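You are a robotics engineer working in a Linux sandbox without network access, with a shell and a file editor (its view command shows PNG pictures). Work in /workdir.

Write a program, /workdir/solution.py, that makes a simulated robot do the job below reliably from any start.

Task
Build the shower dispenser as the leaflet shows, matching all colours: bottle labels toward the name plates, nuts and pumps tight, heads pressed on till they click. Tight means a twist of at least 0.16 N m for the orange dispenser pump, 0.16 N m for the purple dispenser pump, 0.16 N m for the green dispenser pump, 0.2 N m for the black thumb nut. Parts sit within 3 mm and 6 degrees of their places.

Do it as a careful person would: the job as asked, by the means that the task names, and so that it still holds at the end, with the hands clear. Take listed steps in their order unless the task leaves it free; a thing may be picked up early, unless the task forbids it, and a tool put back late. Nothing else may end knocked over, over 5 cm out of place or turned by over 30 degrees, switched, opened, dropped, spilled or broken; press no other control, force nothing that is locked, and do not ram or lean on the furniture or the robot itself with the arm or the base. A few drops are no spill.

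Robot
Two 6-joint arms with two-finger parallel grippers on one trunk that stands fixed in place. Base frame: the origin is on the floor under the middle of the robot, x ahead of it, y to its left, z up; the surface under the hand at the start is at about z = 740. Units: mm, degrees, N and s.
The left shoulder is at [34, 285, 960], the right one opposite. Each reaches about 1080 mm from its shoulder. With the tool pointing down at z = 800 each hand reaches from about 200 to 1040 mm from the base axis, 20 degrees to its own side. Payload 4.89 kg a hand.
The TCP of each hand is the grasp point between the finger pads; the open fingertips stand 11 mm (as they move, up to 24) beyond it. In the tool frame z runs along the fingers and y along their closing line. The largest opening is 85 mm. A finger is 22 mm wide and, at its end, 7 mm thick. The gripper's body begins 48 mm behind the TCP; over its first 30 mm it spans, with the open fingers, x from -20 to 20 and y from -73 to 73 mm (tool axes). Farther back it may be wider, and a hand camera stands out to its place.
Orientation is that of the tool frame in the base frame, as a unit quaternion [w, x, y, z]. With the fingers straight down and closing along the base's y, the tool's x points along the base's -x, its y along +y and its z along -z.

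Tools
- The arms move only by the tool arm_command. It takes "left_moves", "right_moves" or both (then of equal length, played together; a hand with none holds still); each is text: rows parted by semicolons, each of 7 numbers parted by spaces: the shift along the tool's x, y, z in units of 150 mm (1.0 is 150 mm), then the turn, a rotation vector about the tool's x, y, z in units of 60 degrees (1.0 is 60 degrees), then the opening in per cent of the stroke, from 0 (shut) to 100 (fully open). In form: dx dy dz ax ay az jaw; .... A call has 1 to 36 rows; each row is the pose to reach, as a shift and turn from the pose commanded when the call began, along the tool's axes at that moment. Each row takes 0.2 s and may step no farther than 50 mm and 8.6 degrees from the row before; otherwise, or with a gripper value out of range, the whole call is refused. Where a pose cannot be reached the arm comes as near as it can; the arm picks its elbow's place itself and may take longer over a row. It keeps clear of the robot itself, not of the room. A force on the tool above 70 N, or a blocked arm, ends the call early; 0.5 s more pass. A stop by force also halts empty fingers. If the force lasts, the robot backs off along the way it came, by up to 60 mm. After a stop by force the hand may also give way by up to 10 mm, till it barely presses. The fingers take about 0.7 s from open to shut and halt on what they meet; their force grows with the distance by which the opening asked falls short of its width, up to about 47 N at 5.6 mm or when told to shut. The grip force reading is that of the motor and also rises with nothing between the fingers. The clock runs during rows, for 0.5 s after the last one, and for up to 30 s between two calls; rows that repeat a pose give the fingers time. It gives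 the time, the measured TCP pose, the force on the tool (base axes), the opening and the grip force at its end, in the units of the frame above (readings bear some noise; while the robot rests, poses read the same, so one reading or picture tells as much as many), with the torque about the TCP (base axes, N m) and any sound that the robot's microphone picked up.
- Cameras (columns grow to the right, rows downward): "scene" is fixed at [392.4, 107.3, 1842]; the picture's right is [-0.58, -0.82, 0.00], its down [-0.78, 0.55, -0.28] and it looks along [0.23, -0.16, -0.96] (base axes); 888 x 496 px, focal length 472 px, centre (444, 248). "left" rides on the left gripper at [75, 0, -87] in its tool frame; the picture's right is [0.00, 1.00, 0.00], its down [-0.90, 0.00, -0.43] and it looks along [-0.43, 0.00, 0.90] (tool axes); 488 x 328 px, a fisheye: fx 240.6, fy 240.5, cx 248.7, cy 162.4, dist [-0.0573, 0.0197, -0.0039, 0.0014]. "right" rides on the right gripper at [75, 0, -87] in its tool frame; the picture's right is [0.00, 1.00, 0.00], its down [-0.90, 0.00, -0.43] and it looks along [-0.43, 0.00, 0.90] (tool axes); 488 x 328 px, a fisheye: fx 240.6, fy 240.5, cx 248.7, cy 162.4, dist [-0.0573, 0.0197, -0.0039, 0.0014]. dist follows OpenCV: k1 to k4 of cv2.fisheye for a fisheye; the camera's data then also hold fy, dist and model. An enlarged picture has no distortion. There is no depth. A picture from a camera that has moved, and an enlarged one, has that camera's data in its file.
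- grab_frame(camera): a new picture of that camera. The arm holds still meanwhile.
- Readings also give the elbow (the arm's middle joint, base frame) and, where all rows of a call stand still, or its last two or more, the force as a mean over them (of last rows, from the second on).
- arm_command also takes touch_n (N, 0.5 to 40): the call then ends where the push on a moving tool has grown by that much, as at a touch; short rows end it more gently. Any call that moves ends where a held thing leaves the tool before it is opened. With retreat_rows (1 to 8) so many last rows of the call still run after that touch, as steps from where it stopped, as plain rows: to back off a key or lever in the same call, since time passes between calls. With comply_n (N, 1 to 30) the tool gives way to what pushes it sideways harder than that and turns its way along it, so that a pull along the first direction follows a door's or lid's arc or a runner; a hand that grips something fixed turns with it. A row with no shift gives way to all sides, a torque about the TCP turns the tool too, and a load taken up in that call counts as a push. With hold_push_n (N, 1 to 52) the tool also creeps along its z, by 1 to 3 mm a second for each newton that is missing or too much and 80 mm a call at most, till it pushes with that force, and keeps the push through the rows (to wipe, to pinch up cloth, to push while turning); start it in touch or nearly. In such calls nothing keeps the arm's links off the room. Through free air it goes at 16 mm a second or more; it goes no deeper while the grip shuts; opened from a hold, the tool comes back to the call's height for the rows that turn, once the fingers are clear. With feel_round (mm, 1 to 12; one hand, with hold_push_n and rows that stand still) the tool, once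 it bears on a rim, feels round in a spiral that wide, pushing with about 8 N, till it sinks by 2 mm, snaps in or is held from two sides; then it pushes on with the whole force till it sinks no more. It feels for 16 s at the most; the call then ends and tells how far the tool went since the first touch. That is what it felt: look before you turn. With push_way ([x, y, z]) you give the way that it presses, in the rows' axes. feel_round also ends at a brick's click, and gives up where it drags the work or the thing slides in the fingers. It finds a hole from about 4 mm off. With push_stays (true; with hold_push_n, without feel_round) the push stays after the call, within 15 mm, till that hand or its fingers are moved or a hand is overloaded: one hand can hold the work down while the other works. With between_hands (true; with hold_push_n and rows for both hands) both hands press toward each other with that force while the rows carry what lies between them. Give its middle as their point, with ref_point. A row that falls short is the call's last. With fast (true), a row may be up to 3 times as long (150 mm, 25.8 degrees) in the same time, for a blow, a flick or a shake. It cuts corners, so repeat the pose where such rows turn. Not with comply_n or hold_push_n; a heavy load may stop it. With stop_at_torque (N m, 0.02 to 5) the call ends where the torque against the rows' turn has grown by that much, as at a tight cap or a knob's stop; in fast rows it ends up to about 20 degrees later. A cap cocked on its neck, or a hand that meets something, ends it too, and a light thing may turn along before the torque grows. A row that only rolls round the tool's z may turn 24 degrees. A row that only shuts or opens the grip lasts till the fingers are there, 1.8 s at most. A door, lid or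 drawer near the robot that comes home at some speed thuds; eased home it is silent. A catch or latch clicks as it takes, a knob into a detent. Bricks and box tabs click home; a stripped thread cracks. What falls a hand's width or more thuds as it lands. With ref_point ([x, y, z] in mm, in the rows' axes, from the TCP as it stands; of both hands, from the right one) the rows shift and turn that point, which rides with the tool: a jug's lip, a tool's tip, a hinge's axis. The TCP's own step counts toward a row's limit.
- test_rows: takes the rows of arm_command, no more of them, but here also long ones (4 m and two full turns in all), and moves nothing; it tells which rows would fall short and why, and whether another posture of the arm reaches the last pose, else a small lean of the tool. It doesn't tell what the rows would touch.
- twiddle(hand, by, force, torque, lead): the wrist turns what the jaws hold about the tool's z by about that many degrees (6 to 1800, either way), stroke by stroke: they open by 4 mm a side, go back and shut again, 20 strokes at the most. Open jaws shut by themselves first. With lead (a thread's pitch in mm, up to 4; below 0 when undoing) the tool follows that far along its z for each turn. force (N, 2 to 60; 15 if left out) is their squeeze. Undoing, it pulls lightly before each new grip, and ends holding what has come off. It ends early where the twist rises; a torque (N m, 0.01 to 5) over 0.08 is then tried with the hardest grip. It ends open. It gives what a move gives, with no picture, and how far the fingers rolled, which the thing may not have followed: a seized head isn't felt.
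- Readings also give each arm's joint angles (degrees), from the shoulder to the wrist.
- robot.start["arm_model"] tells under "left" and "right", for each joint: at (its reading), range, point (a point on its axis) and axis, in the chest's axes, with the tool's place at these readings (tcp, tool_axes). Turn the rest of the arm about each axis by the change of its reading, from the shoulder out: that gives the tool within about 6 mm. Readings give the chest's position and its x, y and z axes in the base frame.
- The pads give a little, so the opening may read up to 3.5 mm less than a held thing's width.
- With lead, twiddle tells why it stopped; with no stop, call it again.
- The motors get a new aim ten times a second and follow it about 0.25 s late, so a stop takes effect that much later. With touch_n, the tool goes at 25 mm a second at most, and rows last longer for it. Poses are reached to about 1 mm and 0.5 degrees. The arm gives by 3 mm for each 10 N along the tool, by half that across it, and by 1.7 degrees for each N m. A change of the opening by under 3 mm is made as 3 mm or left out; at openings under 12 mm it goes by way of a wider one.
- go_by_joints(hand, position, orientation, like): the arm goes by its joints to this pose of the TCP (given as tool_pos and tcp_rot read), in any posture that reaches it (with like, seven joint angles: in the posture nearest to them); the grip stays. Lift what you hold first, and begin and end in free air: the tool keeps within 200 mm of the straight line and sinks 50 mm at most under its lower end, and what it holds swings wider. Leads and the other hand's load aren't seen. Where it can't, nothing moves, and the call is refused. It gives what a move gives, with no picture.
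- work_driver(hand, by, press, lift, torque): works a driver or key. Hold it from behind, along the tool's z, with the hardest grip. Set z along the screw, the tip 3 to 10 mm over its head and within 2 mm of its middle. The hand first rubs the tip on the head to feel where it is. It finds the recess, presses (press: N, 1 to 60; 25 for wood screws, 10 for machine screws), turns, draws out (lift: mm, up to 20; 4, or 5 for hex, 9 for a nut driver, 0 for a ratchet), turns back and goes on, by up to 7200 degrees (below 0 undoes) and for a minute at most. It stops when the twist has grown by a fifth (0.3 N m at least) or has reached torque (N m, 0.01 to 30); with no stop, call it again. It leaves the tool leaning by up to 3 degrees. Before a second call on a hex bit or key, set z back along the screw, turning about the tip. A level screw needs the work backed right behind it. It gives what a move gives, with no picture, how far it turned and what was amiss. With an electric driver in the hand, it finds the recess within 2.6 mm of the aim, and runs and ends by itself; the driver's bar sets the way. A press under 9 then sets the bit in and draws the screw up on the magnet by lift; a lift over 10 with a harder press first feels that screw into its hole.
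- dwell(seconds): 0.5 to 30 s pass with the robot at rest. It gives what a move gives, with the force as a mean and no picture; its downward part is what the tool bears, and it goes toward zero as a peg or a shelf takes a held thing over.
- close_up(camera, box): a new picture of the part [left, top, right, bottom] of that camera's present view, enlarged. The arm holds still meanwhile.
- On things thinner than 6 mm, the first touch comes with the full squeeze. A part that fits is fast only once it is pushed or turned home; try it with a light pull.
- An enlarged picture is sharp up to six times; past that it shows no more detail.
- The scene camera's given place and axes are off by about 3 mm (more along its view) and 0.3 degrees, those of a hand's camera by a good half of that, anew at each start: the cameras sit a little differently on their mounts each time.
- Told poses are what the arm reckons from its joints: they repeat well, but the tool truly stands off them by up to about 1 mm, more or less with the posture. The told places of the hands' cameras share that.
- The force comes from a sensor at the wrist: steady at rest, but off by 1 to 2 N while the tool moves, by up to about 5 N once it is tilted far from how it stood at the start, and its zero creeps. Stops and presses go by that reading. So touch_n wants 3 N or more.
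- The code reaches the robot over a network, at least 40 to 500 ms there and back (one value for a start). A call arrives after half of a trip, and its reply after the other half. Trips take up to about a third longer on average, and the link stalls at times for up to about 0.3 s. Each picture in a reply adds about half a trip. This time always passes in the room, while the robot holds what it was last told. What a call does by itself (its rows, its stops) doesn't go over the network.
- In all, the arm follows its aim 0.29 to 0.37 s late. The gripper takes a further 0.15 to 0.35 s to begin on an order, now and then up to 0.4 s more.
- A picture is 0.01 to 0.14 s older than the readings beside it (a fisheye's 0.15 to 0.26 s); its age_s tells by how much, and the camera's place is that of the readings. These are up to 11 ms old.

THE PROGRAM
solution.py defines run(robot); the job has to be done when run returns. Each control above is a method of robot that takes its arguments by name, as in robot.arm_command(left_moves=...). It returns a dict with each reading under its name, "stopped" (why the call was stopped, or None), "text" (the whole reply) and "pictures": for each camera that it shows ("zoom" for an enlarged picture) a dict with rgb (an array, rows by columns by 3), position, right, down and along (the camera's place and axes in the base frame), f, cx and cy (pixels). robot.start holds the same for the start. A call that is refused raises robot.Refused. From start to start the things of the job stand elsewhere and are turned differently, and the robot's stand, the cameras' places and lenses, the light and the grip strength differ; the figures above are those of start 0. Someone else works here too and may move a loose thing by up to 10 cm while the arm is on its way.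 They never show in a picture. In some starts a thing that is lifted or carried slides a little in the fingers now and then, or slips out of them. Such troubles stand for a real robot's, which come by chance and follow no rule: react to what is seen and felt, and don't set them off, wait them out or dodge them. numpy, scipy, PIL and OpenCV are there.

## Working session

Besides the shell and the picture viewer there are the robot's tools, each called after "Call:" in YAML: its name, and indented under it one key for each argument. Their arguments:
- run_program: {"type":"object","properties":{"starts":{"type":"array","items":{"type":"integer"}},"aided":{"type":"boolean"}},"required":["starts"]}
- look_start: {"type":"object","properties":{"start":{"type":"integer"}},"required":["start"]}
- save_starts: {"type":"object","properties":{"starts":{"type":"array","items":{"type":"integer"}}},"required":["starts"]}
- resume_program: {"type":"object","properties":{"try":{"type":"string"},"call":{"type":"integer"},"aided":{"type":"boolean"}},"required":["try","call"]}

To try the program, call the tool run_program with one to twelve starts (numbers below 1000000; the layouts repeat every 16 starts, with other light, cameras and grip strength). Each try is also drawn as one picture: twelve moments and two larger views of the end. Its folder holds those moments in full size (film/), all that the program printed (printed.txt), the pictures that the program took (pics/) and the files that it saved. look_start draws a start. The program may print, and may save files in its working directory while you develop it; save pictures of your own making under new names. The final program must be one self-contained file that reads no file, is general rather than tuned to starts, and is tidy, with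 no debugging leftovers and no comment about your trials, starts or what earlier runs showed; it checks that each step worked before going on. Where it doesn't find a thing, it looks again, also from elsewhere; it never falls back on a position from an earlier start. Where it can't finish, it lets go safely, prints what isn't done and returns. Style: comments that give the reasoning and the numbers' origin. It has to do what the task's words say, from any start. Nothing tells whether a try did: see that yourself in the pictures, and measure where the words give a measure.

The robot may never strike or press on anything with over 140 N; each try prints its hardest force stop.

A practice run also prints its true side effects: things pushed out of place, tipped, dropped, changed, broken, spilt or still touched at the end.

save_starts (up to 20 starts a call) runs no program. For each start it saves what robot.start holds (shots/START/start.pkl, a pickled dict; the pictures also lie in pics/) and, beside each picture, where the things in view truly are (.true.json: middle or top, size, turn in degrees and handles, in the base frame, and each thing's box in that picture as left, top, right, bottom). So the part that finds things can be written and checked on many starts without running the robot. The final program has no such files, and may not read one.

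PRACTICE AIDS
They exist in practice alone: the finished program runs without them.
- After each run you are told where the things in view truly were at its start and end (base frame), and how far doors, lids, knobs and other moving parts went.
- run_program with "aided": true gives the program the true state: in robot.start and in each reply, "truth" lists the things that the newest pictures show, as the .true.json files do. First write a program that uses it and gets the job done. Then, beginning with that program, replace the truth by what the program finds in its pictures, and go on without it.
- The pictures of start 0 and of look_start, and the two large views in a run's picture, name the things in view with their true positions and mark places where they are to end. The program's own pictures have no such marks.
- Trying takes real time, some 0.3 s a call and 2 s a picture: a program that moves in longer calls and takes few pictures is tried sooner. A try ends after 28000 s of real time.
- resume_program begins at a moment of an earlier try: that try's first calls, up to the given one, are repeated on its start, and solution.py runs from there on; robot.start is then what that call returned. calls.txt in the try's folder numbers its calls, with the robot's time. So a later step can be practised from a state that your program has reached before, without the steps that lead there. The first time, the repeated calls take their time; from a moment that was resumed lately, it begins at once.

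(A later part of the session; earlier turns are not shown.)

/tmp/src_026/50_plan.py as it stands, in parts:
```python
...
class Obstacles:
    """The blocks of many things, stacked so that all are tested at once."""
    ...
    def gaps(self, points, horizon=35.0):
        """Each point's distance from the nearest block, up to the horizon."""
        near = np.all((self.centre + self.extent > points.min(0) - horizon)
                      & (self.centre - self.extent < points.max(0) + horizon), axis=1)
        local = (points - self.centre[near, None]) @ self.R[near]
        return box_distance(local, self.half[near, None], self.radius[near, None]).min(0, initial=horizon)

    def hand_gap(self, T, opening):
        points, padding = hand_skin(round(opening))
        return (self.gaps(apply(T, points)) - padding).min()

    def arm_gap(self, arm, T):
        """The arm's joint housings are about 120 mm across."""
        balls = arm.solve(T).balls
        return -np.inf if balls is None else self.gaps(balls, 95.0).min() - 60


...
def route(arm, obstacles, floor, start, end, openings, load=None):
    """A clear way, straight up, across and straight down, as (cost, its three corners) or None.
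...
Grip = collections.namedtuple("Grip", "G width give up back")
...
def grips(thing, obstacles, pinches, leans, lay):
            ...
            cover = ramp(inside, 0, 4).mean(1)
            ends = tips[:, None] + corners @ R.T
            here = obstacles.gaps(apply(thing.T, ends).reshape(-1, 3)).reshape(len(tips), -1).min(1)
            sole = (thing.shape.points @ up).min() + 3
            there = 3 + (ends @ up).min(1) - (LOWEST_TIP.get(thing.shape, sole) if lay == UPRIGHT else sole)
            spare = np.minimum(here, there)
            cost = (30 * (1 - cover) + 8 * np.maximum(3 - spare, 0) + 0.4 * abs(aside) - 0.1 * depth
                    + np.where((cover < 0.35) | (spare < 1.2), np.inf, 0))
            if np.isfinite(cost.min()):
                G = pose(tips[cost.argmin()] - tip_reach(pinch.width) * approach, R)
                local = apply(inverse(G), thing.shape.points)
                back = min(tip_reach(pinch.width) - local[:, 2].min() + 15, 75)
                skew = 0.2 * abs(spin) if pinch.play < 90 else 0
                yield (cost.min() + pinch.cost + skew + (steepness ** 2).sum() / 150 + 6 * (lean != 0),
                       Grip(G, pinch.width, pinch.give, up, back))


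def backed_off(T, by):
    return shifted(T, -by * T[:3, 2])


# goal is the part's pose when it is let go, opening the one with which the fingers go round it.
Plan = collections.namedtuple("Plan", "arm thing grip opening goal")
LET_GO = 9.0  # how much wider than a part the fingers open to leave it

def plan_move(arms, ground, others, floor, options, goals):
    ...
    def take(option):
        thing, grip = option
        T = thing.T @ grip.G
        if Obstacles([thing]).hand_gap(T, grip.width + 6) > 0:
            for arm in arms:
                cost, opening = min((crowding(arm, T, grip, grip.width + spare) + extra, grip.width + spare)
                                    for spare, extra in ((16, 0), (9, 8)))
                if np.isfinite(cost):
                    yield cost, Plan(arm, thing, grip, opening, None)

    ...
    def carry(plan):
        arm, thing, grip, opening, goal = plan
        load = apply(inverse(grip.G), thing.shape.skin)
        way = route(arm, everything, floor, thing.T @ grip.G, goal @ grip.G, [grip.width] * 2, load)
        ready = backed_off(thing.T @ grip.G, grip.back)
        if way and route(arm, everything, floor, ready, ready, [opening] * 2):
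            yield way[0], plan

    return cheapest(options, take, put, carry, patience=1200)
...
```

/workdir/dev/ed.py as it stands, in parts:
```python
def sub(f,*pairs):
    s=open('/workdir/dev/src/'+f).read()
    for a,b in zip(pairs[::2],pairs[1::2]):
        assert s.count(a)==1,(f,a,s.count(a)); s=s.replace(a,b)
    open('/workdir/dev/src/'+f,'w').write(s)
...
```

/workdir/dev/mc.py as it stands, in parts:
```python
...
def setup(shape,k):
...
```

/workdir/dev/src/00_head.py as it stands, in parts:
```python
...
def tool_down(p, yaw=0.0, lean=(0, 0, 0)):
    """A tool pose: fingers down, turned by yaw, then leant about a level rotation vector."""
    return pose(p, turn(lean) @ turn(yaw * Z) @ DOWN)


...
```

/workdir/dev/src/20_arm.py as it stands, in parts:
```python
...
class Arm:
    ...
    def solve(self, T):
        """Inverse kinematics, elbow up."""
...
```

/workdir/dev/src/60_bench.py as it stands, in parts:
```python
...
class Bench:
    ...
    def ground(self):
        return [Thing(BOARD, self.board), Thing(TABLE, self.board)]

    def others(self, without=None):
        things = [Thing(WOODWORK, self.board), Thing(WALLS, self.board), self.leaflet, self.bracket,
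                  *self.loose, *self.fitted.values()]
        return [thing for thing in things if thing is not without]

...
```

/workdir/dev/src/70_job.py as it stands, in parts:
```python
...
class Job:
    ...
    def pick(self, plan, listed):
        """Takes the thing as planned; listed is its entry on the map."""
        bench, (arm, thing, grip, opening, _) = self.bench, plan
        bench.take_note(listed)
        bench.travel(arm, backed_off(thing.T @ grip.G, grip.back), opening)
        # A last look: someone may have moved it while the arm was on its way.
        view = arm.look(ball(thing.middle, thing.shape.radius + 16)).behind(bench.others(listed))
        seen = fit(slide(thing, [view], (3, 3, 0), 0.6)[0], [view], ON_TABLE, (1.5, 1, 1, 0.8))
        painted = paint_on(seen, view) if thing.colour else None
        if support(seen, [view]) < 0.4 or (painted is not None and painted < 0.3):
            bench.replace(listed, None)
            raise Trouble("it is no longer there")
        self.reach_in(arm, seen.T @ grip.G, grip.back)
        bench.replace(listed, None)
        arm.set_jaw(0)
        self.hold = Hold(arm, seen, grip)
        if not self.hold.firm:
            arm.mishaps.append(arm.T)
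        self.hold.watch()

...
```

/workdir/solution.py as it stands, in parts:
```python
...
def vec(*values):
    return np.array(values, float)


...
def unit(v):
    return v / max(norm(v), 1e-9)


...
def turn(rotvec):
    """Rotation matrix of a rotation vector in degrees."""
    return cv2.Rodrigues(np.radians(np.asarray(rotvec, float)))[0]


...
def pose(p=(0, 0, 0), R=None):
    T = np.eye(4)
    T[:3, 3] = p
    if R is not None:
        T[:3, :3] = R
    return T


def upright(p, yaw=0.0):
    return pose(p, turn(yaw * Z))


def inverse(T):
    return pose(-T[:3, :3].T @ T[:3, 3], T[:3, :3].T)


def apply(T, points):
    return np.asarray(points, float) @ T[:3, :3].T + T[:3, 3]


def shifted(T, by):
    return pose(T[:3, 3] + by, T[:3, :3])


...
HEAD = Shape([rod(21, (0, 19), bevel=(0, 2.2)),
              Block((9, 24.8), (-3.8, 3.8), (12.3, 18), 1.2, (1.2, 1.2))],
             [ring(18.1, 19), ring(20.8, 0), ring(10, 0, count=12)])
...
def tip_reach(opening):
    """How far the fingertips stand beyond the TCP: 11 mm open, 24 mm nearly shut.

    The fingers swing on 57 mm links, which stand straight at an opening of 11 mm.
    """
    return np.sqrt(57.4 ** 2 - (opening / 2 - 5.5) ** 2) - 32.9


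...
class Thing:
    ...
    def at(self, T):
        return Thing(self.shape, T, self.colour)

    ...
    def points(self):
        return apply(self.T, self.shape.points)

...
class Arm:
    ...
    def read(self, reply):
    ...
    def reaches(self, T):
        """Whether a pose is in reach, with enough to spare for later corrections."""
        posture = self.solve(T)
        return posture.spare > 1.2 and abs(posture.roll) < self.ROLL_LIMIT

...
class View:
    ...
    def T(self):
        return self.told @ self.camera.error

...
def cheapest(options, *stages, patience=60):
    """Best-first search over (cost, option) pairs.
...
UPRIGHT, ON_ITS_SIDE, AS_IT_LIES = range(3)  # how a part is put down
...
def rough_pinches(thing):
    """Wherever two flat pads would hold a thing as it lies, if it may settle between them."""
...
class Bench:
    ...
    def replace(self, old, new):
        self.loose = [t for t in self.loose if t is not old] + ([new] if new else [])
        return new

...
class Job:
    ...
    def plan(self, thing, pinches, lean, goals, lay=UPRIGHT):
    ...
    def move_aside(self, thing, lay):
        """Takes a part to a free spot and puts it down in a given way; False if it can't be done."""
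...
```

View /workdir/runs/027_start211/film.png

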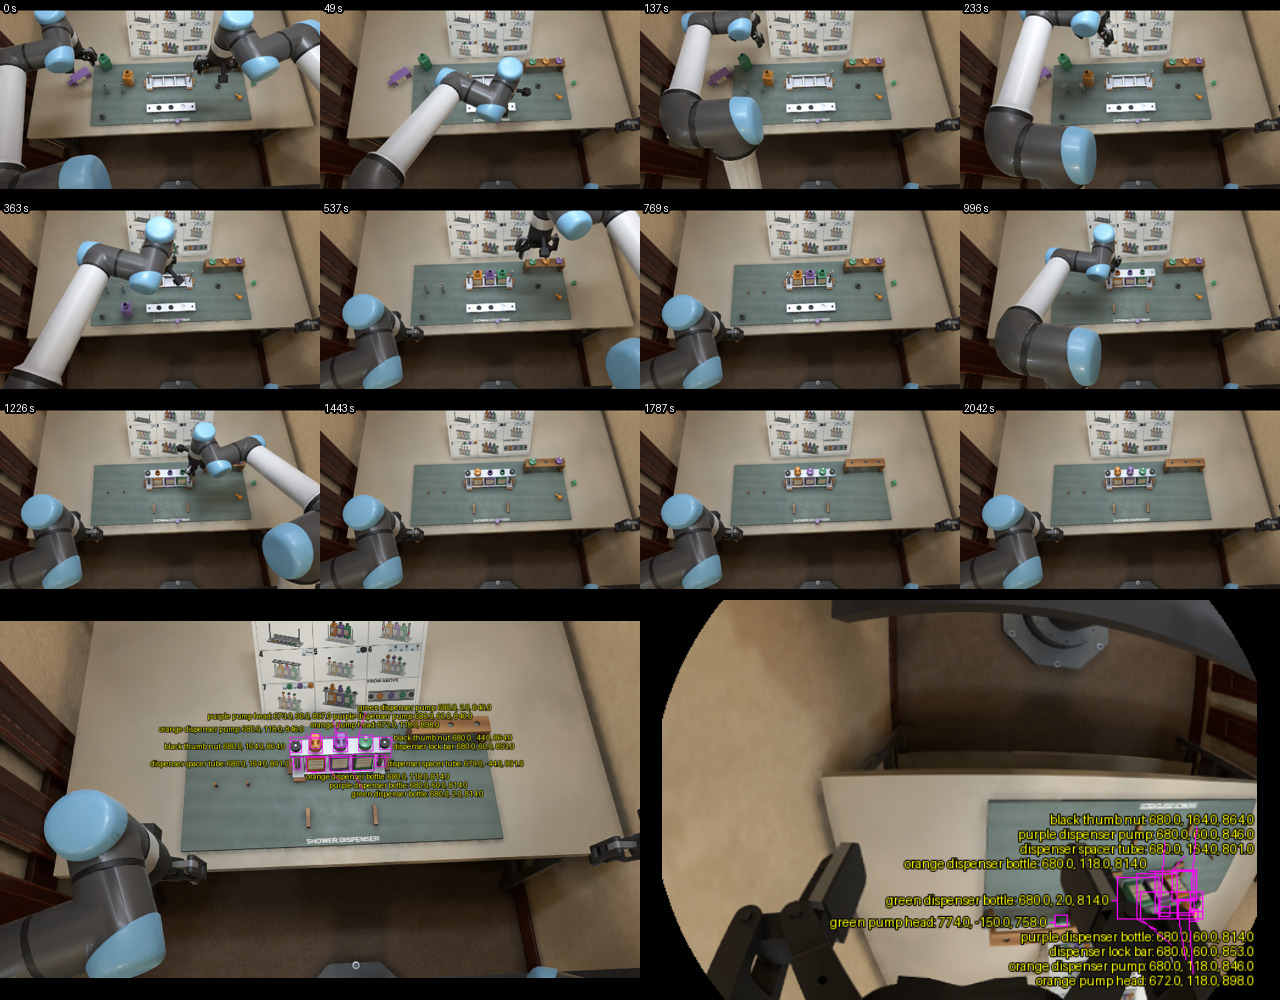

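```bash
cd /workdir/runs; cp /workdir/solution.py /tmp/solution_027.py; cp -r /workdir/dev/src /tmp/src_027; ls 027_start211 027_start211/film; ls 027_start211/pics | tail -5; tail -5 027_start211/calls.txt | cut -c1-200
```

```text
027_start211:
calls.txt
film
film.png
pics
printed.txt
solution.py

027_start211/film:
00_0s.png
01_49s.png
02_137s.png
03_233s.png
04_363s.png
05_537s.png
06_769s.png
07_996s.png
08_1226s.png
09_1443s.png
10_1787s.png
11_2042s.png
668_zoom.png
670_zoom.json
670_zoom.png
672_zoom.json
672_zoom.png
617 2029.8 s arm_command
618 2030.2 s close_up
619 2033.7 s arm_command
620 2034.0 s close_up
621 2041.9 s arm_command
```

```bash
cd /workdir/runs/027_start211; ls pics | grep png | sort -n | tail -24 | tr '\n' ' '; python3 - <<'E'
import cv2,os,numpy as np
fs=sorted((f for f in os.listdir('pics') if f.endswith('png')),key=lambda f:int(f.split('_')[0]))
ims=[cv2.resize(cv2.imread('pics/'+f),(400,300)) for f in fs[-6:]]
cv2.imwrite('/tmp/a.png',np.vstack([np.hstack(ims[:3]),np.hstack(ims[3:])]))
E
cat /workdir/dev/mc.py; cat /workdir/dev/dry.py | head -80
```

```text
620_zoom.png 622_zoom.png 624_scene.png 626_zoom.png 630_zoom.png 635_zoom.png 637_zoom.png 640_zoom.png 642_zoom.png 644_scene.png 646_zoom.png 648_zoom.png 650_zoom.png 652_zoom.png 654_zoom.png 656_zoom.png 658_zoom.png 660_zoom.png 662_zoom.png 664_zoom.png 666_zoom.png 668_zoom.png 670_zoom.png 672_zoom.png """Monte Carlo of the planner on dropped parts. usage: mc.py KIND first last"""
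import os,sys,json,pickle,time,numpy as np
sys.path.insert(0,'/workdir')
import solution as S
from solution import *
from data import shape_of
src=open('/workdir/dev/dry.py').read(); exec(src[src.index('TR=json'):src.index('clock=[0]')])
NAME={BOTTLE:'bottle',SPACER:'spacer',BAR:'bar',NUT:'nut',PUMP:'pump',HEAD:'head'}
def flat(shape,rng):
    if shape is BOTTLE: return turn(90*Y)@turn(90*rng.integers(4)*Z) if rng.random()<.85 else np.eye(3)
    if shape is SPACER: return turn(90*Y) if rng.random()<.9 else np.eye(3)
    if shape is BAR: return np.eye(3)
    if shape is NUT: return [np.eye(3),turn(180*Y),turn(90*Y),turn(36*Y)][rng.choice(4,p=[.4,.45,.1,.05])]
    if shape is PUMP: return turn(90*Y) if rng.random()<.7 else turn(78*Y)
    return [np.eye(3),turn(180*Y),turn(90*Y)@turn(74*rng.choice([-1,1])*Z)][rng.choice(3,p=[.15,.35,.5])]
def setup(shape,k):
    rng=np.random.default_rng(k); s=int(rng.integers(16))
    r=R(); r.start=pickle.load(open(f'/workdir/shots/{s}/start.pkl','rb'))
    job=Job(r); b=job.bench
    import io,contextlib
    with contextlib.redirect_stdout(io.StringIO()): B,L=things(s)
    b.board=B; b.bracket=Thing(BRACKET,B@pose(BRACKET_AT)); b.loose=L
    b.leaflet=Thing(LEAFLET_ROOM,B@upright((260,0,-9))@pose(R=LEAFLET_LEAN))
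    steps=[x for st in stages(COLOURS) for x in st]; i=rng.choice([j for j,x in enumerate(steps) if x.shape is shape])
    for x in steps[:i+1]:
        c=b.of_kind(x.shape,x.colour); old=c[0] if c else None; b.replace(old,None)
        if x is not steps[i]: b.fitted[x.name]=Thing(x.shape,b.bracket.T@x.seat,x.colour)
    step=steps[i]; seat=(b.bracket.T@step.seat)[:3,3]; a=old.middle if old else seat
    all_=b.ground()+b.others(); ob=Obstacles(b.others()); pts=skin(shape.blocks,3)
    while True:
        p=a+rng.uniform(0.1,1)*(seat-a)+rng.normal(0,15 if shape is BAR else 55,3); q=apply(inverse(B),p)
        if abs(q[0])>160 or abs(q[1])>385: continue
        Rm=turn((rng.normal(0,15) if shape is BAR else rng.uniform(0,360))*Z)@flat(shape,rng)
        T=resting(shape,Rm,p,b.floor); t=Thing(shape,T,step.colour)
        if ob.gaps(apply(T,pts)).min()>0:
            if rng.random()<.35:
                d=turn(rng.uniform(0,360)*Z)@X
                for _ in range(60):
                    if ob.gaps(apply(shifted(T,d),pts)).min()<=0: break
                    T=shifted(T,d)
                if abs(apply(inverse(B),T[:3,3]))[0]>160: continue
            return job,step,t.at(T)
        if shape in(NUT,HEAD) or (shape is not BAR and rng.random()<.6): continue
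        h=relief(all_,p,shape.radius+5); long=Rm@(Y if shape is BAR else Z)
        if abs(long[2])>.5: continue
        axes=[unit(np.cross(long,Z))]+[long]*(shape is BAR); best=None
        for ang in itertools.product(range(-40,41,4),repeat=len(axes)):
            Q=Rm
            for x,ax in zip(ang,axes): Q=turn(x*ax)@Q
            w=(pts-shape.bulk)@Q.T; z=(h((p+w)[None])[0]-w[:,2]).max()
            if best is None or z<best[0]: best=z,Q
        if b.floor-9<best[0]<b.floor+50: return job,step,t.at(pose(vec(*p[:2],best[0]+.3)-best[1]@shape.bulk,best[1]))
class Stop(Exception): pass
def trial(shape,k):
    job,step,t=setup(shape,k); b=job.bench; b.loose.append(t); chain=[]; rng=np.random.default_rng(k)
    head=f'{k:3d} rel {np.round(apply(inverse(b.board),t.middle))} tilt {tilt_of(t.T):.0f} axis {heading(t.T[:3,1 if shape is BAR else 2]):.0f}:'
    cur=[t]; b.locate=lambda *a:cur[0]
    def seat(arm,step): raise Stop
    job.measure_seat=seat
    def pick(plan,listed): b.replace(listed,None); job.p=plan
    def put(goal):
        p=job.p; rough=p.grip.give!=4; lean=norm(yaw_and_lean(p.thing.T@p.grip.G)[1])
        chain.append(('rough' if rough else 'up' if tilt_of(goal)<5 else 'side')+f'(w{p.grip.width:.0f} l{lean:.0f})')
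        Q=goal[:3,:3]
        if rough and (shape is BAR or 12<tilt_of(goal)<168):
            if shape is BAR: Q=turn(swing(Q[:,2],Z))@Q
            elif shape is NUT and tilt_of(goal)<60: pass
            else: Q=turn(swing(Q[:,2],unit(Q[:,2]*(1,1,0))))@Q
        cur[0]=t.at(resting(shape,Q,apply(goal,shape.bulk),b.floor)); b.loose.append(cur[0])
    job.pick=pick; job.put_down=put
    def drag(thing):
        p=plan_shove(b.arms,b.ground(),b.others(thing),b.floor,thing)
        if not p: return False
        y,l=yaw_and_lean(p.T); chain.append(f'drag({np.round(p.way[:2])} y{y:.0f} l{norm(l):.0f})')
        share=1
        T=shifted(thing.T,p.way-6*unit(p.way))
        if shape is BAR:
            F=resting(BAR,turn(swing(T[:3,2],Z))@T[:3,:3],apply(T,BAR.bulk),b.floor)
            if Obstacles(b.others(thing)).gaps(apply(F,skin(BAR.blocks,4))).min()>0: T=F
        cur[0]=b.replace(thing,thing.at(T)); return True
    job.shove=drag if not os.environ.get("NODRAG") else lambda t:False
    t0=time.time(); res='LOOP'
    try:
        for _ in range(5): job.place(step)
    except Stop: res='ok'
    except Trouble as e: res='FAIL'
    return res,head,chain,time.time()-t0
if __name__=='__main__':
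  for name in sys.argv[1].split(','):
    shape=getattr(S,name); c=collections.Counter()
    for k in (range(int(sys.argv[2]),int(sys.argv[3])) if len(sys.argv)>3 else map(int,sys.argv[2].split(','))):
        res,head,chain,dt=trial(shape,k); c[res+' '+' '.join(x.split('(')[0] for x in chain)]+=1
        if res!='ok' or len(sys.argv)<4: print(name,res,head,*chain,'%.0fs'%dt,flush=True)
    print(name,dict(c),flush=True)
"""Kinematic dry run of the planner on the true layouts."""
import sys,json,pickle,time,traceback,numpy as np
sys.path.insert(0,'/workdir')
import solution as S
from solution import *
from data import shape_of
TR=json.load(open('/workdir/dev/truth0.json'))
class R:
    class Refused(Exception): pass
def things(s,seed=0):
    rng=np.random.default_rng(seed); out=[]
    for t in TR[str(s)]:
        n=t['name']; sh=shape_of(n,S); c=vec(*t['centre'])
        if 'board' in n: B=upright((*c[:2],749)); continue
        if sh is BRACKET or sh is None: continue
        col=n.split()[0] if n.split()[0] in COLOURS+('black',) else None
        yaw=t['yaw']-90
        if sh is BAR: yaw=0
        Rm=turn(yaw*Z)
        if t['tilt']>2:
            if sh is BOTTLE: Rm=turn((90 if c[1]>300 else rng.uniform(0,360))*Z)@turn(90*Y)@turn(90*rng.integers(4)*Z) if s in(3,6) else turn(rng.uniform(0,360)*Z)@turn(90*Y)@turn(90*rng.integers(4)*Z)
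            else: Rm=turn(rng.uniform(0,360)*Z)@turn(t['tilt']*Y)@turn((rng.uniform(0,360) if t['tilt']<80 else 90)*Z)
        p=sh.points; th=Thing(sh,pose(c-Rm@((p.min(0)+p.max(0))/2),Rm),col)
        if t['tilt']>2:
            g=Obstacles([Thing(BOARD,B0(s)),Thing(TABLE,B0(s))]).gaps(th.points).min()
            th=th.at(shifted(th.T,-g*Z))
        out.append(th)
    for sh,col in KIT:
        if sh is HEAD and not any(t.shape is sh and t.colour==col for t in out): out.append(Thing(sh,upright(B[:3,3]+(178,-270,-9),rng.uniform(0,360)),col)); print('   (added hidden head)')
    return B,out
def B0(s): return upright((*[t for t in TR[str(s)] if 'board' in t['name']][0]['centre'][:2],749))
clock=[0]
def play(self,rows,**o):
    clock[0]+=len(rows)*.2+1
    self.T,self.jaw=rows[-1][0].copy(),rows[-1][1]; self.width=self.jaw if self.jaw>0 else W[0]; self.stopped=None; return True
W=[0]
class V:
    def __init__(s,a): s.eye=(a.T@CAMERA)[:3,3]
    def behind(s,*t): return s
Arm.play=play; Arm.look=lambda self,p:V(self)
def measure(self,arm,thing): self.study(arm,thing.points,thing); return thing
Bench.measure=measure
def pick(self,plan,listed):
    bench,(arm,thing,grip,opening,_)=self.bench,plan
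    bench.travel(arm,backed_off(thing.T@grip.G,grip.back),opening); arm.go(thing.T@grip.G); bench.replace(listed,None); W[0]=grip.width; arm.set_jaw(0)
    self.hold=Hold(arm,thing,grip)
    a=yaw_and_lean(arm.T); b=yaw_and_lean(plan.goal@grip.G)
    if VERB or norm(a[1])>1 or norm(b[1])>1: print('     ',thing.colour,NAME[thing.shape],arm.side,'w',grip.width,'open',opening,'tip',np.round(apply(grip.G,tip_reach(grip.width)*Z),1),'yaw/lean %.0f %.0f -> %.0f %.0f'%(a[0],norm(a[1]),b[0],norm(b[1])),'tilt %.0f->%.0f'%(tilt_of(thing.T),tilt_of(plan.goal)))
NAME={BOTTLE:'bottle',SPACER:'spacer',BAR:'bar',NUT:'nut',PUMP:'pump',HEAD:'head'}
Job.pick=pick; Hold.watch=lambda self:None
def seat(self,arm,step):
    bench=self.bench; mate=bench.fitted.get(step.mate,bench.bracket); whole=step.shape in(BOTTLE,BAR)
    top=apply(bench.bracket.T,(*step.seat[:2,3],max(STUD_TOP,step.seat[2,3])-2))
    bench.study(arm,mate.points if whole else ball(top,8),mate); return bench.bracket.T@step.seat
Job.measure_seat=seat
Job.insert=lambda self,goal:self.hold.arm.go(self.hold.tool_for(goal))
Job.lower=lambda self,goal,reach=0:self.hold.arm.go(self.hold.tool_for(goal))
def tw(s,*a,**k): s.hold.arm.text='rose to the torque'; return 100
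Job.twiddle=tw; Job.push=staticmethod(lambda a,f,stir=0:False)
def verify(self,step): w=self.bench.fitted[step.name]; self.bench.study(self.bench.nearest_arm(w.middle),w.points,w); return 0,0,0
Job.inspect=verify
VERB=len(sys.argv)>2
for s in map(int,sys.argv[1].split(',')):
    r=R(); r.start=pickle.load(open(f'/workdir/shots/{s}/start.pkl','rb')); clock[0]=0; t0=time.time()
    job=Job(r); b=job.bench; B,L=things(s)
    def bearings():
        b.board=B; b.bracket=Thing(BRACKET,B@pose(BRACKET_AT)); b.colours=COLOURS
        b.leaflet=find_leaflet([View(r.start['pictures']['scene'],Camera())],B)
        for arm in b.arms: arm.go(at_height(arm.T,max(arm.T[2,3],1040)),b.parking(arm))
        for arm in b.arms:
            for st in CALIBRATION_POSES: b.go_over_board(arm,*st); VERB and print(apply(inverse(B),arm.T[:3,3]).round())
    def survey(w=()):
        for arm in b.arms:
            for st in SURVEY_POSES+FURTHER_POSES: b.wide_view(arm,st)
        if not b.loose: b.loose=L
    b.take_bearings=bearings; b.survey=survey; b.take_note=lambda *v:0; b.overview=lambda:[b.park(a) for a in b.arms]
    print('start',s,B[:2,3])
    try: job.build()
    except Exception: traceback.print_exc(limit=-3)
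    print('   done',len(job.done),'clock %.0f cpu %.0f'%(clock[0],time.time()-t0),flush=True)
```

View /tmp/a.png

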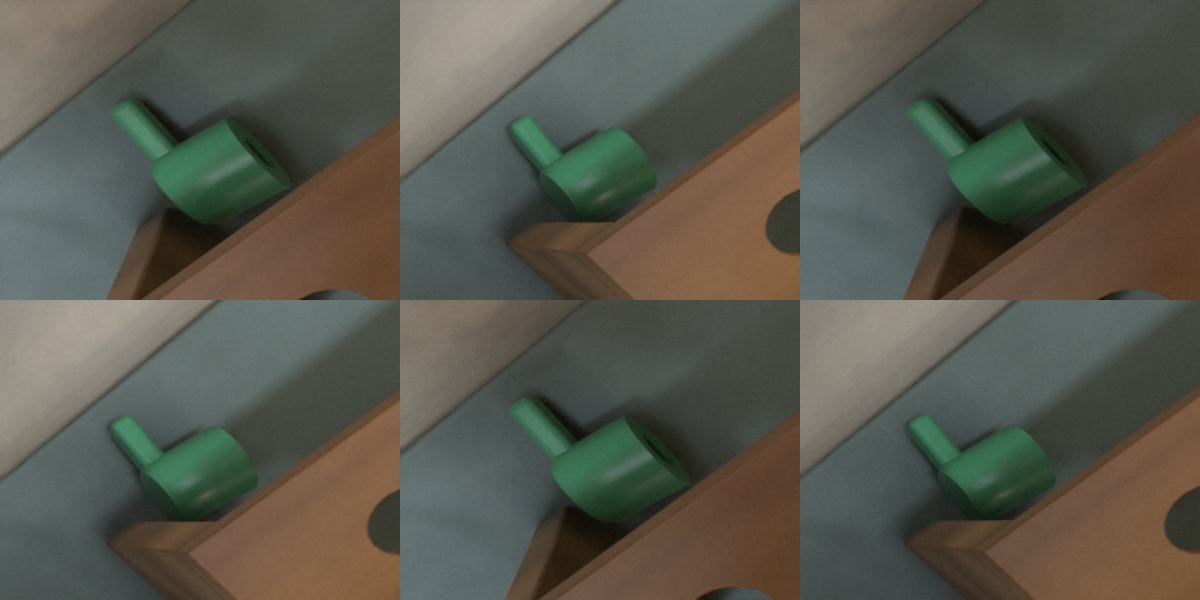

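```bash
cd /workdir/dev; (timeout 560 python3 mc.py HEAD 0 60 > /tmp/mc_h.txt 2>&1 &) ; timeout 560 python3 mc.py NUT,PUMP 0 40 > /tmp/mc_n.txt 2>&1; sleep 5; cat /tmp/mc_h.txt /tmp/mc_n.txt
```

```text
HEAD FAIL   5 rel [ 149. -222.    9.] tilt 180 axis 141: 2s
HEAD FAIL  17 rel [ 103. -313.   10.] tilt 90 axis 6: 6s
HEAD FAIL  27 rel [ 115. -260.    9.] tilt 180 axis -76: 2s
HEAD FAIL  43 rel [ 108. -260.    9.] tilt 180 axis 81: 5s
HEAD FAIL  50 rel [  99. -278.   10.] tilt 0 axis 0: 7s
HEAD FAIL  53 rel [  91. -283.    9.] tilt 180 axis 29: 10s
HEAD {'ok side up': 22, 'ok up': 11, 'ok rough up': 10, 'ok rough side up': 2, 'FAIL ': 6, 'ok ': 8, 'ok side side up': 1}
NUT {'ok side up': 21, 'ok ': 8, 'ok up': 8, 'ok rough side up': 1, 'ok rough': 1, 'ok rough up': 1}
PUMP FAIL  19 rel [ 109. -257.   16.] tilt 90 axis 147: 4s
PUMP FAIL  38 rel [ 131. -226.   17.] tilt 78 axis 14: 3s
PUMP {'ok side': 18, 'ok rough': 11, 'ok ': 9, 'FAIL ': 2}
```

```bash
cd /workdir/dev; python3 - <<'E'
s=open('mc.py').read()
s=s.replace("""        if abs(q[0])>160 or abs(q[1])>385: continue
""","""        if os.environ.get('RACK'): q=vec(rng.uniform(72,160),rng.uniform(-385,-170),0); p=apply(B,q)
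        if abs(q[0])>160 or abs(q[1])>385: continue
""")
s=s.replace("""head=f'{k:3d} rel""","""head=f'{k:3d} bx {b.board[0,3]:.0f} rel""")
open('mc.py','w').write(s)
E
cat > dbg.py <<'E'
import sys; from mc import *
import solution as S
def real211():
    job,step,t=setup(HEAD,5); b=job.bench
    B=upright((635,60,749)); d=B@inverse(b.board); b.board=B
    b.bracket=b.bracket.at(d@b.bracket.T); b.leaflet=b.leaflet.at(d@b.leaflet.T); b.fitted={k:v.at(d@v.T) for k,v in b.fitted.items()}; b.loose=[]
    Rm=turn(-9*Z)@np.array([unit(vec(1,0,-.28)),unit(vec(-.28,0,-1)),Y]).T
    p=HEAD.points@Rm.T; c=(p.min(0)+p.max(0))/2
    return job,step,t.at(pose(vec(774-c[0],-150-c[1],749-p[:,2].min()),Rm))
if __name__=='__main__':
  for job,step,t in (real211(),setup(HEAD,5)):
    b=job.bench; b.loose.append(t); print('rel',apply(inverse(b.board),t.middle).round(),b.board[:2,3], np.linalg.det(t.T[:3,:3]))
    ps=list(rough_pinches(t)); print(len(ps),[(round(p.width),p.point.round().tolist()) for p in ps])
    cnt=collections.Counter()
    def ch(options,*stages,patience=60):
        def w(f):
            def g(o):
                r=list(f(o)); cnt[f.__name__,bool(r)]+=1; return r
            return g
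        return cheapest(options,*map(w,stages),patience=patience)
    S.cheapest=ch
    print(job.move_aside.__func__ and job.plan(t,ps,60,lambda g:[(0,shifted(t.T,vec(-150,0,0)))],AS_IT_LIES) is not None,dict(cnt))
E
python3 dbg.py
```

```text
rel [ 133. -210.   10.] [635.  60.] 1.0000000000000002
29 [(35, [8.0, 1.0, 15.0]), (39, [7.0, -1.0, 9.0]), (39, [7.0, -1.0, 9.0]), (28, [4.0, 2.0, 13.0]), (24, [0.0, 2.0, 11.0]), (25, [-2.0, 1.0, 10.0]), (23, [-3.0, 1.0, 10.0]), (20, [-4.0, 1.0, 9.0]), (20, [5.0, -1.0, 10.0]), (21, [-4.0, 1.0, 9.0]), (22, [4.0, -2.0, 10.0]), (23, [-2.0, 1.0, 9.0]), (27, [0.0, -1.0, 9.0]), (26, [-1.0, 0.0, 9.0]), (13, [19.0, -1.0, 15.0]), (27, [0.0, -0.0, 9.0]), (27, [-0.0, -0.0, 8.0]), (23, [1.0, 2.0, 5.0]), (35, [7.0, 0.0, 16.0]), (35, [7.0, 0.0, 16.0]), (21, [1.0, 1.0, 2.0]), (21, [0.0, -0.0, 0.0]), (35, [7.0, 0.0, 13.0]), (35, [7.0, 0.0, 16.0]), (19, [6.0, -1.0, 9.0]), (19, [0.0, -0.0, 9.0]), (19, [-4.0, 1.0, 9.0]), (35, [7.0, -0.0, 16.0]), (21, [0.0, -0.0, 0.0])]
True {('take', False): 338, ('take', True): 2, ('put', True): 2, ('carry', True): 1}
rel [ 149. -222.    9.] [735. -40.] 1.0
34 [(19, [-2.0, -2.0, 10.0]), (11, [19.0, 0.0, 15.0]), (21, [-2.0, -1.0, 11.0]), (21, [-0.0, 0.0, 10.0]), (21, [-2.0, -1.0, 11.0]), (8, [19.0, 0.0, 15.0]), (19, [4.0, 1.0, 11.0]), (21, [-0.0, 0.0, 10.0]), (21, [-1.0, -0.0, 11.0]), (19, [3.0, -1.0, 11.0]), (21, [-0.0, 0.0, 10.0]), (21, [-2.0, 0.0, 12.0]), (21, [-0.0, 0.0, 10.0]), (21, [-1.0, 1.0, 11.0]), (12, [19.0, -0.0, 15.0]), (20, [-1.0, 0.0, 11.0]), (21, [-1.0, 2.0, 11.0]), (33, [9.0, -2.0, 13.0]), (21, [-1.0, 2.0, 11.0]), (34, [8.0, -3.0, 13.0]), (35, [7.0, -1.0, 13.0]), (34, [7.0, 3.0, 13.0]), (29, [4.0, -2.0, 13.0]), (35, [7.0, 0.0, 13.0]), (35, [7.0, 2.0, 13.0]), (21, [-1.0, -1.0, 11.0]), (34, [8.0, 2.0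, 13.0]), (35, [7.0, 3.0, 13.0]), (35, [7.0, 0.0, 13.0]), (35, [7.0, -2.0, 12.0]), (20, [-2.0, 0.0, 12.0]), (21, [-0.0, 0.0, 10.0]), (19, [4.0, 1.0, 11.0]), (8, [20.0, 0.0, 15.0])]
False {('take', False): 596}
```

```bash
cd /workdir/dev; mkdir -p /tmp/base; cp ../solution.py /tmp/base/solution.py
cat > /tmp/e.py <<'E'
from ed import *
sub('50_plan.py','''    def hand_gap(self, T, opening):
''','''    def overhang(self, points, margin):
        """Whether a block is higher than all these points, and within a margin of hanging over one."""
        above = (self.centre - self.extent)[:, 2] > points[:, 2].max()
        beside = np.abs(points[:, None, :2] - self.centre[above, :2]) - self.extent[above, :2]
        return bool((beside.max(2) < margin).any())

    def hand_gap(self, T, opening):
''',
'''            if np.isfinite(cost.min()):
                G = pose(tips[cost.argmin()] - tip_reach(pinch.width) * approach, R)
                local = apply(inverse(G), thing.shape.points)
                back = min(tip_reach(pinch.width) - local[:, 2].min() + 15, 75)
                skew = 0.2 * abs(spin) if pinch.play < 90 else 0
                yield (cost.min() + pinch.cost + skew + (steepness ** 2).sum() / 150 + 6 * (lean != 0),
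                       Grip(G, pinch.width, pinch.give, up, back))
''','''            skew = 0.2 * abs(spin) if pinch.play < 90 else 0
            cost += pinch.cost + skew + (steepness ** 2).sum() / 150 + 6 * (lean != 0)
            choices = [cost]
            if lay == AS_IT_LIES:  # off the middle, the hand may just get past something
                choices += [np.where(aside == a, cost + 10, np.inf) for a in (6, -6, 9, -9)]
            for costs in (c for c in choices if np.isfinite(c.min())):
                G = pose(tips[costs.argmin()] - tip_reach(pinch.width) * approach, R)
                local = apply(inverse(G), thing.shape.points)
                back = min(tip_reach(pinch.width) - local[:, 2].min() + 15, 75)
                yield costs.min(), Grip(G, pinch.width, pinch.give, up, back)
''',
'''# goal is the part's pose when it is let go, opening the one with which the fingers go round it.
Plan = collections.namedtuple("Plan", "arm thing grip opening goal")
''','''# goal is the part's pose when it is let go, opening the one with which the fingers go round it,
# and draw how far it is drawn out along the fingers before it is lifted.
Plan = collections.namedtuple("Plan", "arm thing grip opening goal draw", defaults=(None, 0))
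''','Plan(arm, thing, grip, opening, None)','Plan(arm, thing, grip, opening)',
'''        arm, thing, grip, opening, goal = plan
        load = apply(inverse(grip.G), thing.shape.skin)
        way = route(arm, everything, floor, thing.T @ grip.G, goal @ grip.G, [grip.width] * 2, load)
        ready = backed_off(thing.T @ grip.G, grip.back)
        if way and route(arm, everything, floor, ready, ready, [opening] * 2):
            yield way[0], plan
''','''        arm, thing, grip, opening, goal, _ = plan
        T, load = thing.T @ grip.G, apply(inverse(grip.G), thing.shape.skin)
        for draw in range(0, 121 if room.overhang(apply(T, load), 30) else 1, 15):
            start, ready = backed_off(T, draw), backed_off(T, max(draw, grip.back))
            if draw and (min(room.gaps(apply(start, load)).min(), room.hand_gap(start, grip.width),
                             room.hand_gap(start, opening)) < 1 or not arm.reaches(start)):
                return
            way = (not room.overhang(apply(start, load), 3)
                   and route(arm, everything, floor, ready, ready, [opening] * 2)
                   and route(arm, everything, floor, start, goal @ grip.G, [grip.width] * 2, load))
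            if way:
                yield way[0] + draw / 2, plan._replace(draw=draw)
                return
''')
sub('70_job.py','''bench, (arm, thing, grip, opening, _) = self.bench, plan''','''bench, (arm, thing, grip, opening, _, draw) = self.bench, plan''')
E
PYTHONPATH=. python3 /tmp/e.py; ./build.sh
sed -i "s|sys.path.insert(0,'/workdir')|sys.path.insert(0,os.environ.get('SOL','/workdir'))|; s|+f'(w{p.grip.width:.0f} l{lean:.0f})')|+('-drawn' if getattr(p,'draw',0) else '')+f'(w{p.grip.width:.0f} l{lean:.0f} d{getattr(p,\"draw\",0)})')|" mc.py
(RACK=1 SOL=/tmp/base timeout 570 python3 mc.py HEAD 0 50 > /tmp/mc_h.txt 2>&1 &) ; RACK=1 timeout 570 python3 mc.py HEAD 0 50 > /tmp/mc_n.txt 2>&1; grep -c FAIL /tmp/mc_h.txt; tail -1 /tmp/mc_h.txt;  cat /tmp/mc_n.txt
```

```text
2403 ../solution.py
28
HEAD {'FAIL ': 27, 'ok rough up': 8, 'ok side up': 3, 'ok up': 4, 'ok rough side up': 6, 'ok drag rough up': 1, 'ok ': 1}
HEAD FAIL   0 bx 735 rel [ 152. -255.   10.] tilt 90 axis -97: 5s
HEAD FAIL   1 bx 635 rel [  94. -228.    9.] tilt 180 axis 48: 9s
HEAD FAIL   2 bx 735 rel [ 136. -345.   10.] tilt 90 axis 20: 3s
HEAD FAIL   3 bx 735 rel [ 110. -282.   10.] tilt 0 axis 0: 5s
HEAD FAIL   4 bx 635 rel [ 105. -213.   10.] tilt 90 axis 63: 6s
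HEAD FAIL   8 bx 635 rel [ 104. -231.    9.] tilt 180 axis 134: 8s
HEAD FAIL  13 bx 585 rel [ 119. -244.   10.] tilt 90 axis 58: 7s
HEAD FAIL  14 bx 585 rel [ 120. -221.   10.] tilt 90 axis -102: 8s
HEAD FAIL  20 bx 585 rel [  89. -203.   10.] tilt 0 axis 0: 6s
HEAD FAIL  21 bx 685 rel [ 130. -347.   10.] tilt 90 axis 40: 3s
HEAD FAIL  26 bx 735 rel [ 120. -249.    9.] tilt 180 axis 61: 4s
HEAD FAIL  30 bx 635 rel [ 117. -354.   10.] tilt 90 axis 39: 2s
HEAD FAIL  33 bx 585 rel [ 131. -213.   10.] tilt 90 axis -164: 6s
HEAD FAIL  37 bx 585 rel [ 112. -288.   10.] tilt 90 axis 102: 5s
HEAD FAIL  47 bx 635 rel [ 100. -342.    9.] tilt 180 axis -51: 3s
HEAD {'FAIL ': 15, 'ok rough-drawn up': 10, 'ok rough up': 5, 'ok rough-drawn side up': 8, 'ok side up': 2, 'ok up': 3, 'ok rough-drawn': 1, 'ok side-drawn up': 2, 'ok up-drawn': 1, 'ok rough side up': 2, 'ok ': 1}
```

```bash
cd /workdir/dev; cat > dbg2.py <<'E'
from mc import *
os.environ['RACK']='1'
for k in (13,1,3):
    job,step,t=setup(HEAD,k); b=job.bench; ev=Obstacles(b.ground()+b.others()); print('board',b.board[:2,3])
    for rel in ((110,-280),(110,-215),(110,-350)):
      print(rel)
      for lean in (45,55,62,70):
        row=''
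        for az in range(-180,180,15):
            ahead=turn(az*Z)@X; ok=''
            for yaw in (az,az+180):
                R=tool_down((0,0,0),yaw,-lean*np.cross(Z,ahead))[:3,:3]
                tips=np.array([(x,y,tip_reach(0)) for x in(-11,11) for y in(-8,8)])
                low=tips[tips@R[2]<(tips@R[2]).min()+.5].mean(0)
                T=pose(apply(b.board,(*rel,2.5))-R@low,R)
                if ev.hand_gap(T,0)>1.5:
                    for arm in b.arms:
                        if arm.reaches(T) and ev.arm_gap(arm,T)>12: ok+=arm.side[0] if yaw==az else arm.side[0].upper()
                    if not ok: ok='.'
            row+=f'{ok:3s}' if ok else '   '
        print(f'  {lean} |{row}|')
print('      '+''.join(f'{a//15:<3d}' for a in range(-180,180,15)))
E
python3 dbg2.py
```

```text
board [585. -40.]
(110, -280)
  45 |                                                                        |
  55 |.                                   .                                   |
  62 |.                                .  .  .                             R  |
  70 |.                                .  .  .                             .  |
(110, -215)
  45 |                                                                        |
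  55 |                                                                        |
  62 |                                       .                                |
  70 |                                       .  .                       R     |
(110, -350)
  45 |                                                                        |
  55 |                                                                        |
  62 |                                                                        |
  70 |   .  .                       .  .                                      |
board [635.  10.]
(110, -280)
  45 |                                                                        |
  55 |.                                   L                                   |
  62 |.                                .  .  .                             .  |
  70 |.                                .  .  .                             .  |
(110, -215)
  45 |                                                                        |
  55 |                                                                        |
  62 |                                       .                                |
  70 |                                       .  .                       .     |
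(110, -350)
  45 |                                                                        |
  55 |                                                                        |
  62 |                                                                        |
  70 |   .  .                       .  .                                      |
board [735. -40.]
(110, -280)
  45 |                                                                        |
  55 |.                                   .                                   |
  62 |.                                .  .  .                             .  |
  70 |.                                                                    .  |
(110, -215)
  45 |                                                                        |
  55 |                                                                        |
  62 |                                       .                                |
  70 |                                       .  .                       .     |
(110, -350)
  45 |                                                                        |
  55 |                                                                        |
  62 |                                                                        |
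  70 |   .  .                                                                 |
      -12-11-10-9 -8 -7 -6 -5 -4 -3 -2 -1 0  1  2  3  4  5  6  7  8  9  10 11 
```

```bash
cd /workdir/dev; cat > dbg2.py <<'E'
from mc import *
os.environ['RACK']='1'
for k in (13,3):
    job,step,t=setup(HEAD,k); b=job.bench; ev=Obstacles(b.ground()+b.others()); print('board',b.board[:2,3])
    if k==13: print(b.arms[1].ranges.tolist())
    for rel in ((110,-280),):
      for lean in (45,55,65):
        for az in (-15,0,15,165,180,195):
            ahead=turn(az*Z)@X; ok=''
            R=tool_down((0,0,0),az+180,-lean*np.cross(Z,ahead))[:3,:3]
            tips=np.array([(x,y,tip_reach(0)) for x in(-11,11) for y in(-8,8)])
            low=tips[tips@R[2]<(tips@R[2]).min()+.5].mean(0)
            T=pose(apply(b.board,(*rel,2.5))-R@low,R)
            print(lean,az,'hand %.0f'%ev.hand_gap(T,0),*[f'| {a.side[0]} roll {a.solve(T).roll:.0f} spare {a.solve(T).spare:.1f} arm {ev.arm_gap(a,T):.0f}' for a in b.arms])
E
python3 dbg2.py
```

```text
board [585. -40.]
[[-170.0, 170.0], [-95.0, 112.0], [0.0, 0.0], [2.0, 164.0], [-66.0, 273.0], [-170.0, 170.0], [-175.0, 175.0]]
45 -15 hand -6 | l roll -156 spare 6.4 arm -10 | r roll 168 spare 8.5 arm 35
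45 0 hand -1 | l roll -140 spare 3.8 arm 1 | r roll -177 spare 8.0 arm 35
45 15 hand -6 | l roll -122 spare 0.6 arm 26 | r roll -162 spare 7.8 arm 35
45 165 hand -6 | l roll 0 spare -inf arm -inf | r roll -7 spare 8.0 arm 35
45 180 hand -1 | l roll 0 spare -inf arm -inf | r roll 2 spare 7.0 arm 3
45 195 hand -6 | l roll 0 spare -inf arm -inf | r roll 10 spare 7.0 arm -13
55 -15 hand -6 | l roll -159 spare 6.8 arm 1 | r roll 170 spare 8.5 arm 4
55 0 hand 2 | l roll -145 spare 3.9 arm 12 | r roll -177 spare 7.8 arm 3
55 15 hand -6 | l roll -125 spare 0.6 arm 33 | r roll -164 spare 7.6 arm 6
55 165 hand -6 | l roll 0 spare -inf arm -inf | r roll -5 spare 4.2 arm 35
55 180 hand 2 | l roll 0 spare -inf arm -inf | r roll 1 spare 3.0 arm -12
55 195 hand -6 | l roll 0 spare -inf arm -inf | r roll 8 spare 3.0 arm -59
65 -15 hand 2 | l roll -164 spare 6.2 arm -44 | r roll 172 spare 6.0 arm -44
65 0 hand 2 | l roll -151 spare 2.9 arm -33 | r roll -178 spare 5.0 arm -41
65 15 hand 2 | l roll 0 spare -inf arm -inf | r roll -167 spare 5.4 arm -42
65 165 hand 2 | l roll 0 spare -inf arm -inf | r roll -4 spare 0.5 arm 34
65 180 hand 2 | l roll 0 spare -inf arm -inf | r roll 0 spare -inf arm -inf
65 195 hand -5 | l roll 0 spare -inf arm -inf | r roll 0 spare -inf arm -inf
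board [735. -40.]
45 -15 hand -6 | l roll 0 spare -inf arm -inf | r roll 168 spare 11.8 arm 35
45 0 hand -1 | l roll 0 spare -inf arm -inf | r roll -178 spare 11.9 arm 35
45 15 hand -6 | l roll 0 spare -inf arm -inf | r roll -164 spare 12.0 arm 35
45 165 hand -6 | l roll 0 spare -inf arm -inf | r roll 0 spare -inf arm -inf
45 180 hand -1 | l roll 0 spare -inf arm -inf | r roll 0 spare -inf arm -inf
45 195 hand -6 | l roll 0 spare -inf arm -inf | r roll 0 spare -inf arm -inf
55 -15 hand -6 | l roll 0 spare -inf arm -inf | r roll 170 spare 10.9 arm 3
55 0 hand 2 | l roll 0 spare -inf arm -inf | r roll -178 spare 11.0 arm 2
55 15 hand -6 | l roll 0 spare -inf arm -inf | r roll -166 spare 11.1 arm -10
55 165 hand -6 | l roll 0 spare -inf arm -inf | r roll 0 spare -inf arm -inf
55 180 hand 2 | l roll 0 spare -inf arm -inf | r roll 0 spare -inf arm -inf
55 195 hand -6 | l roll 0 spare -inf arm -inf | r roll 0 spare -inf arm -inf
65 -15 hand 2 | l roll 0 spare -inf arm -inf | r roll 172 spare 9.7 arm -45
65 0 hand 2 | l roll 0 spare -inf arm -inf | r roll -178 spare 9.2 arm -41
65 15 hand -3 | l roll 0 spare -inf arm -inf | r roll -169 spare 9.6 arm -51
65 165 hand 2 | l roll 0 spare -inf arm -inf | r roll 0 spare -inf arm -inf
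65 180 hand 2 | l roll 0 spare -inf arm -inf | r roll 0 spare -inf arm -inf
65 195 hand -5 | l roll 0 spare -inf arm -inf | r roll 0 spare -inf arm -inf
```

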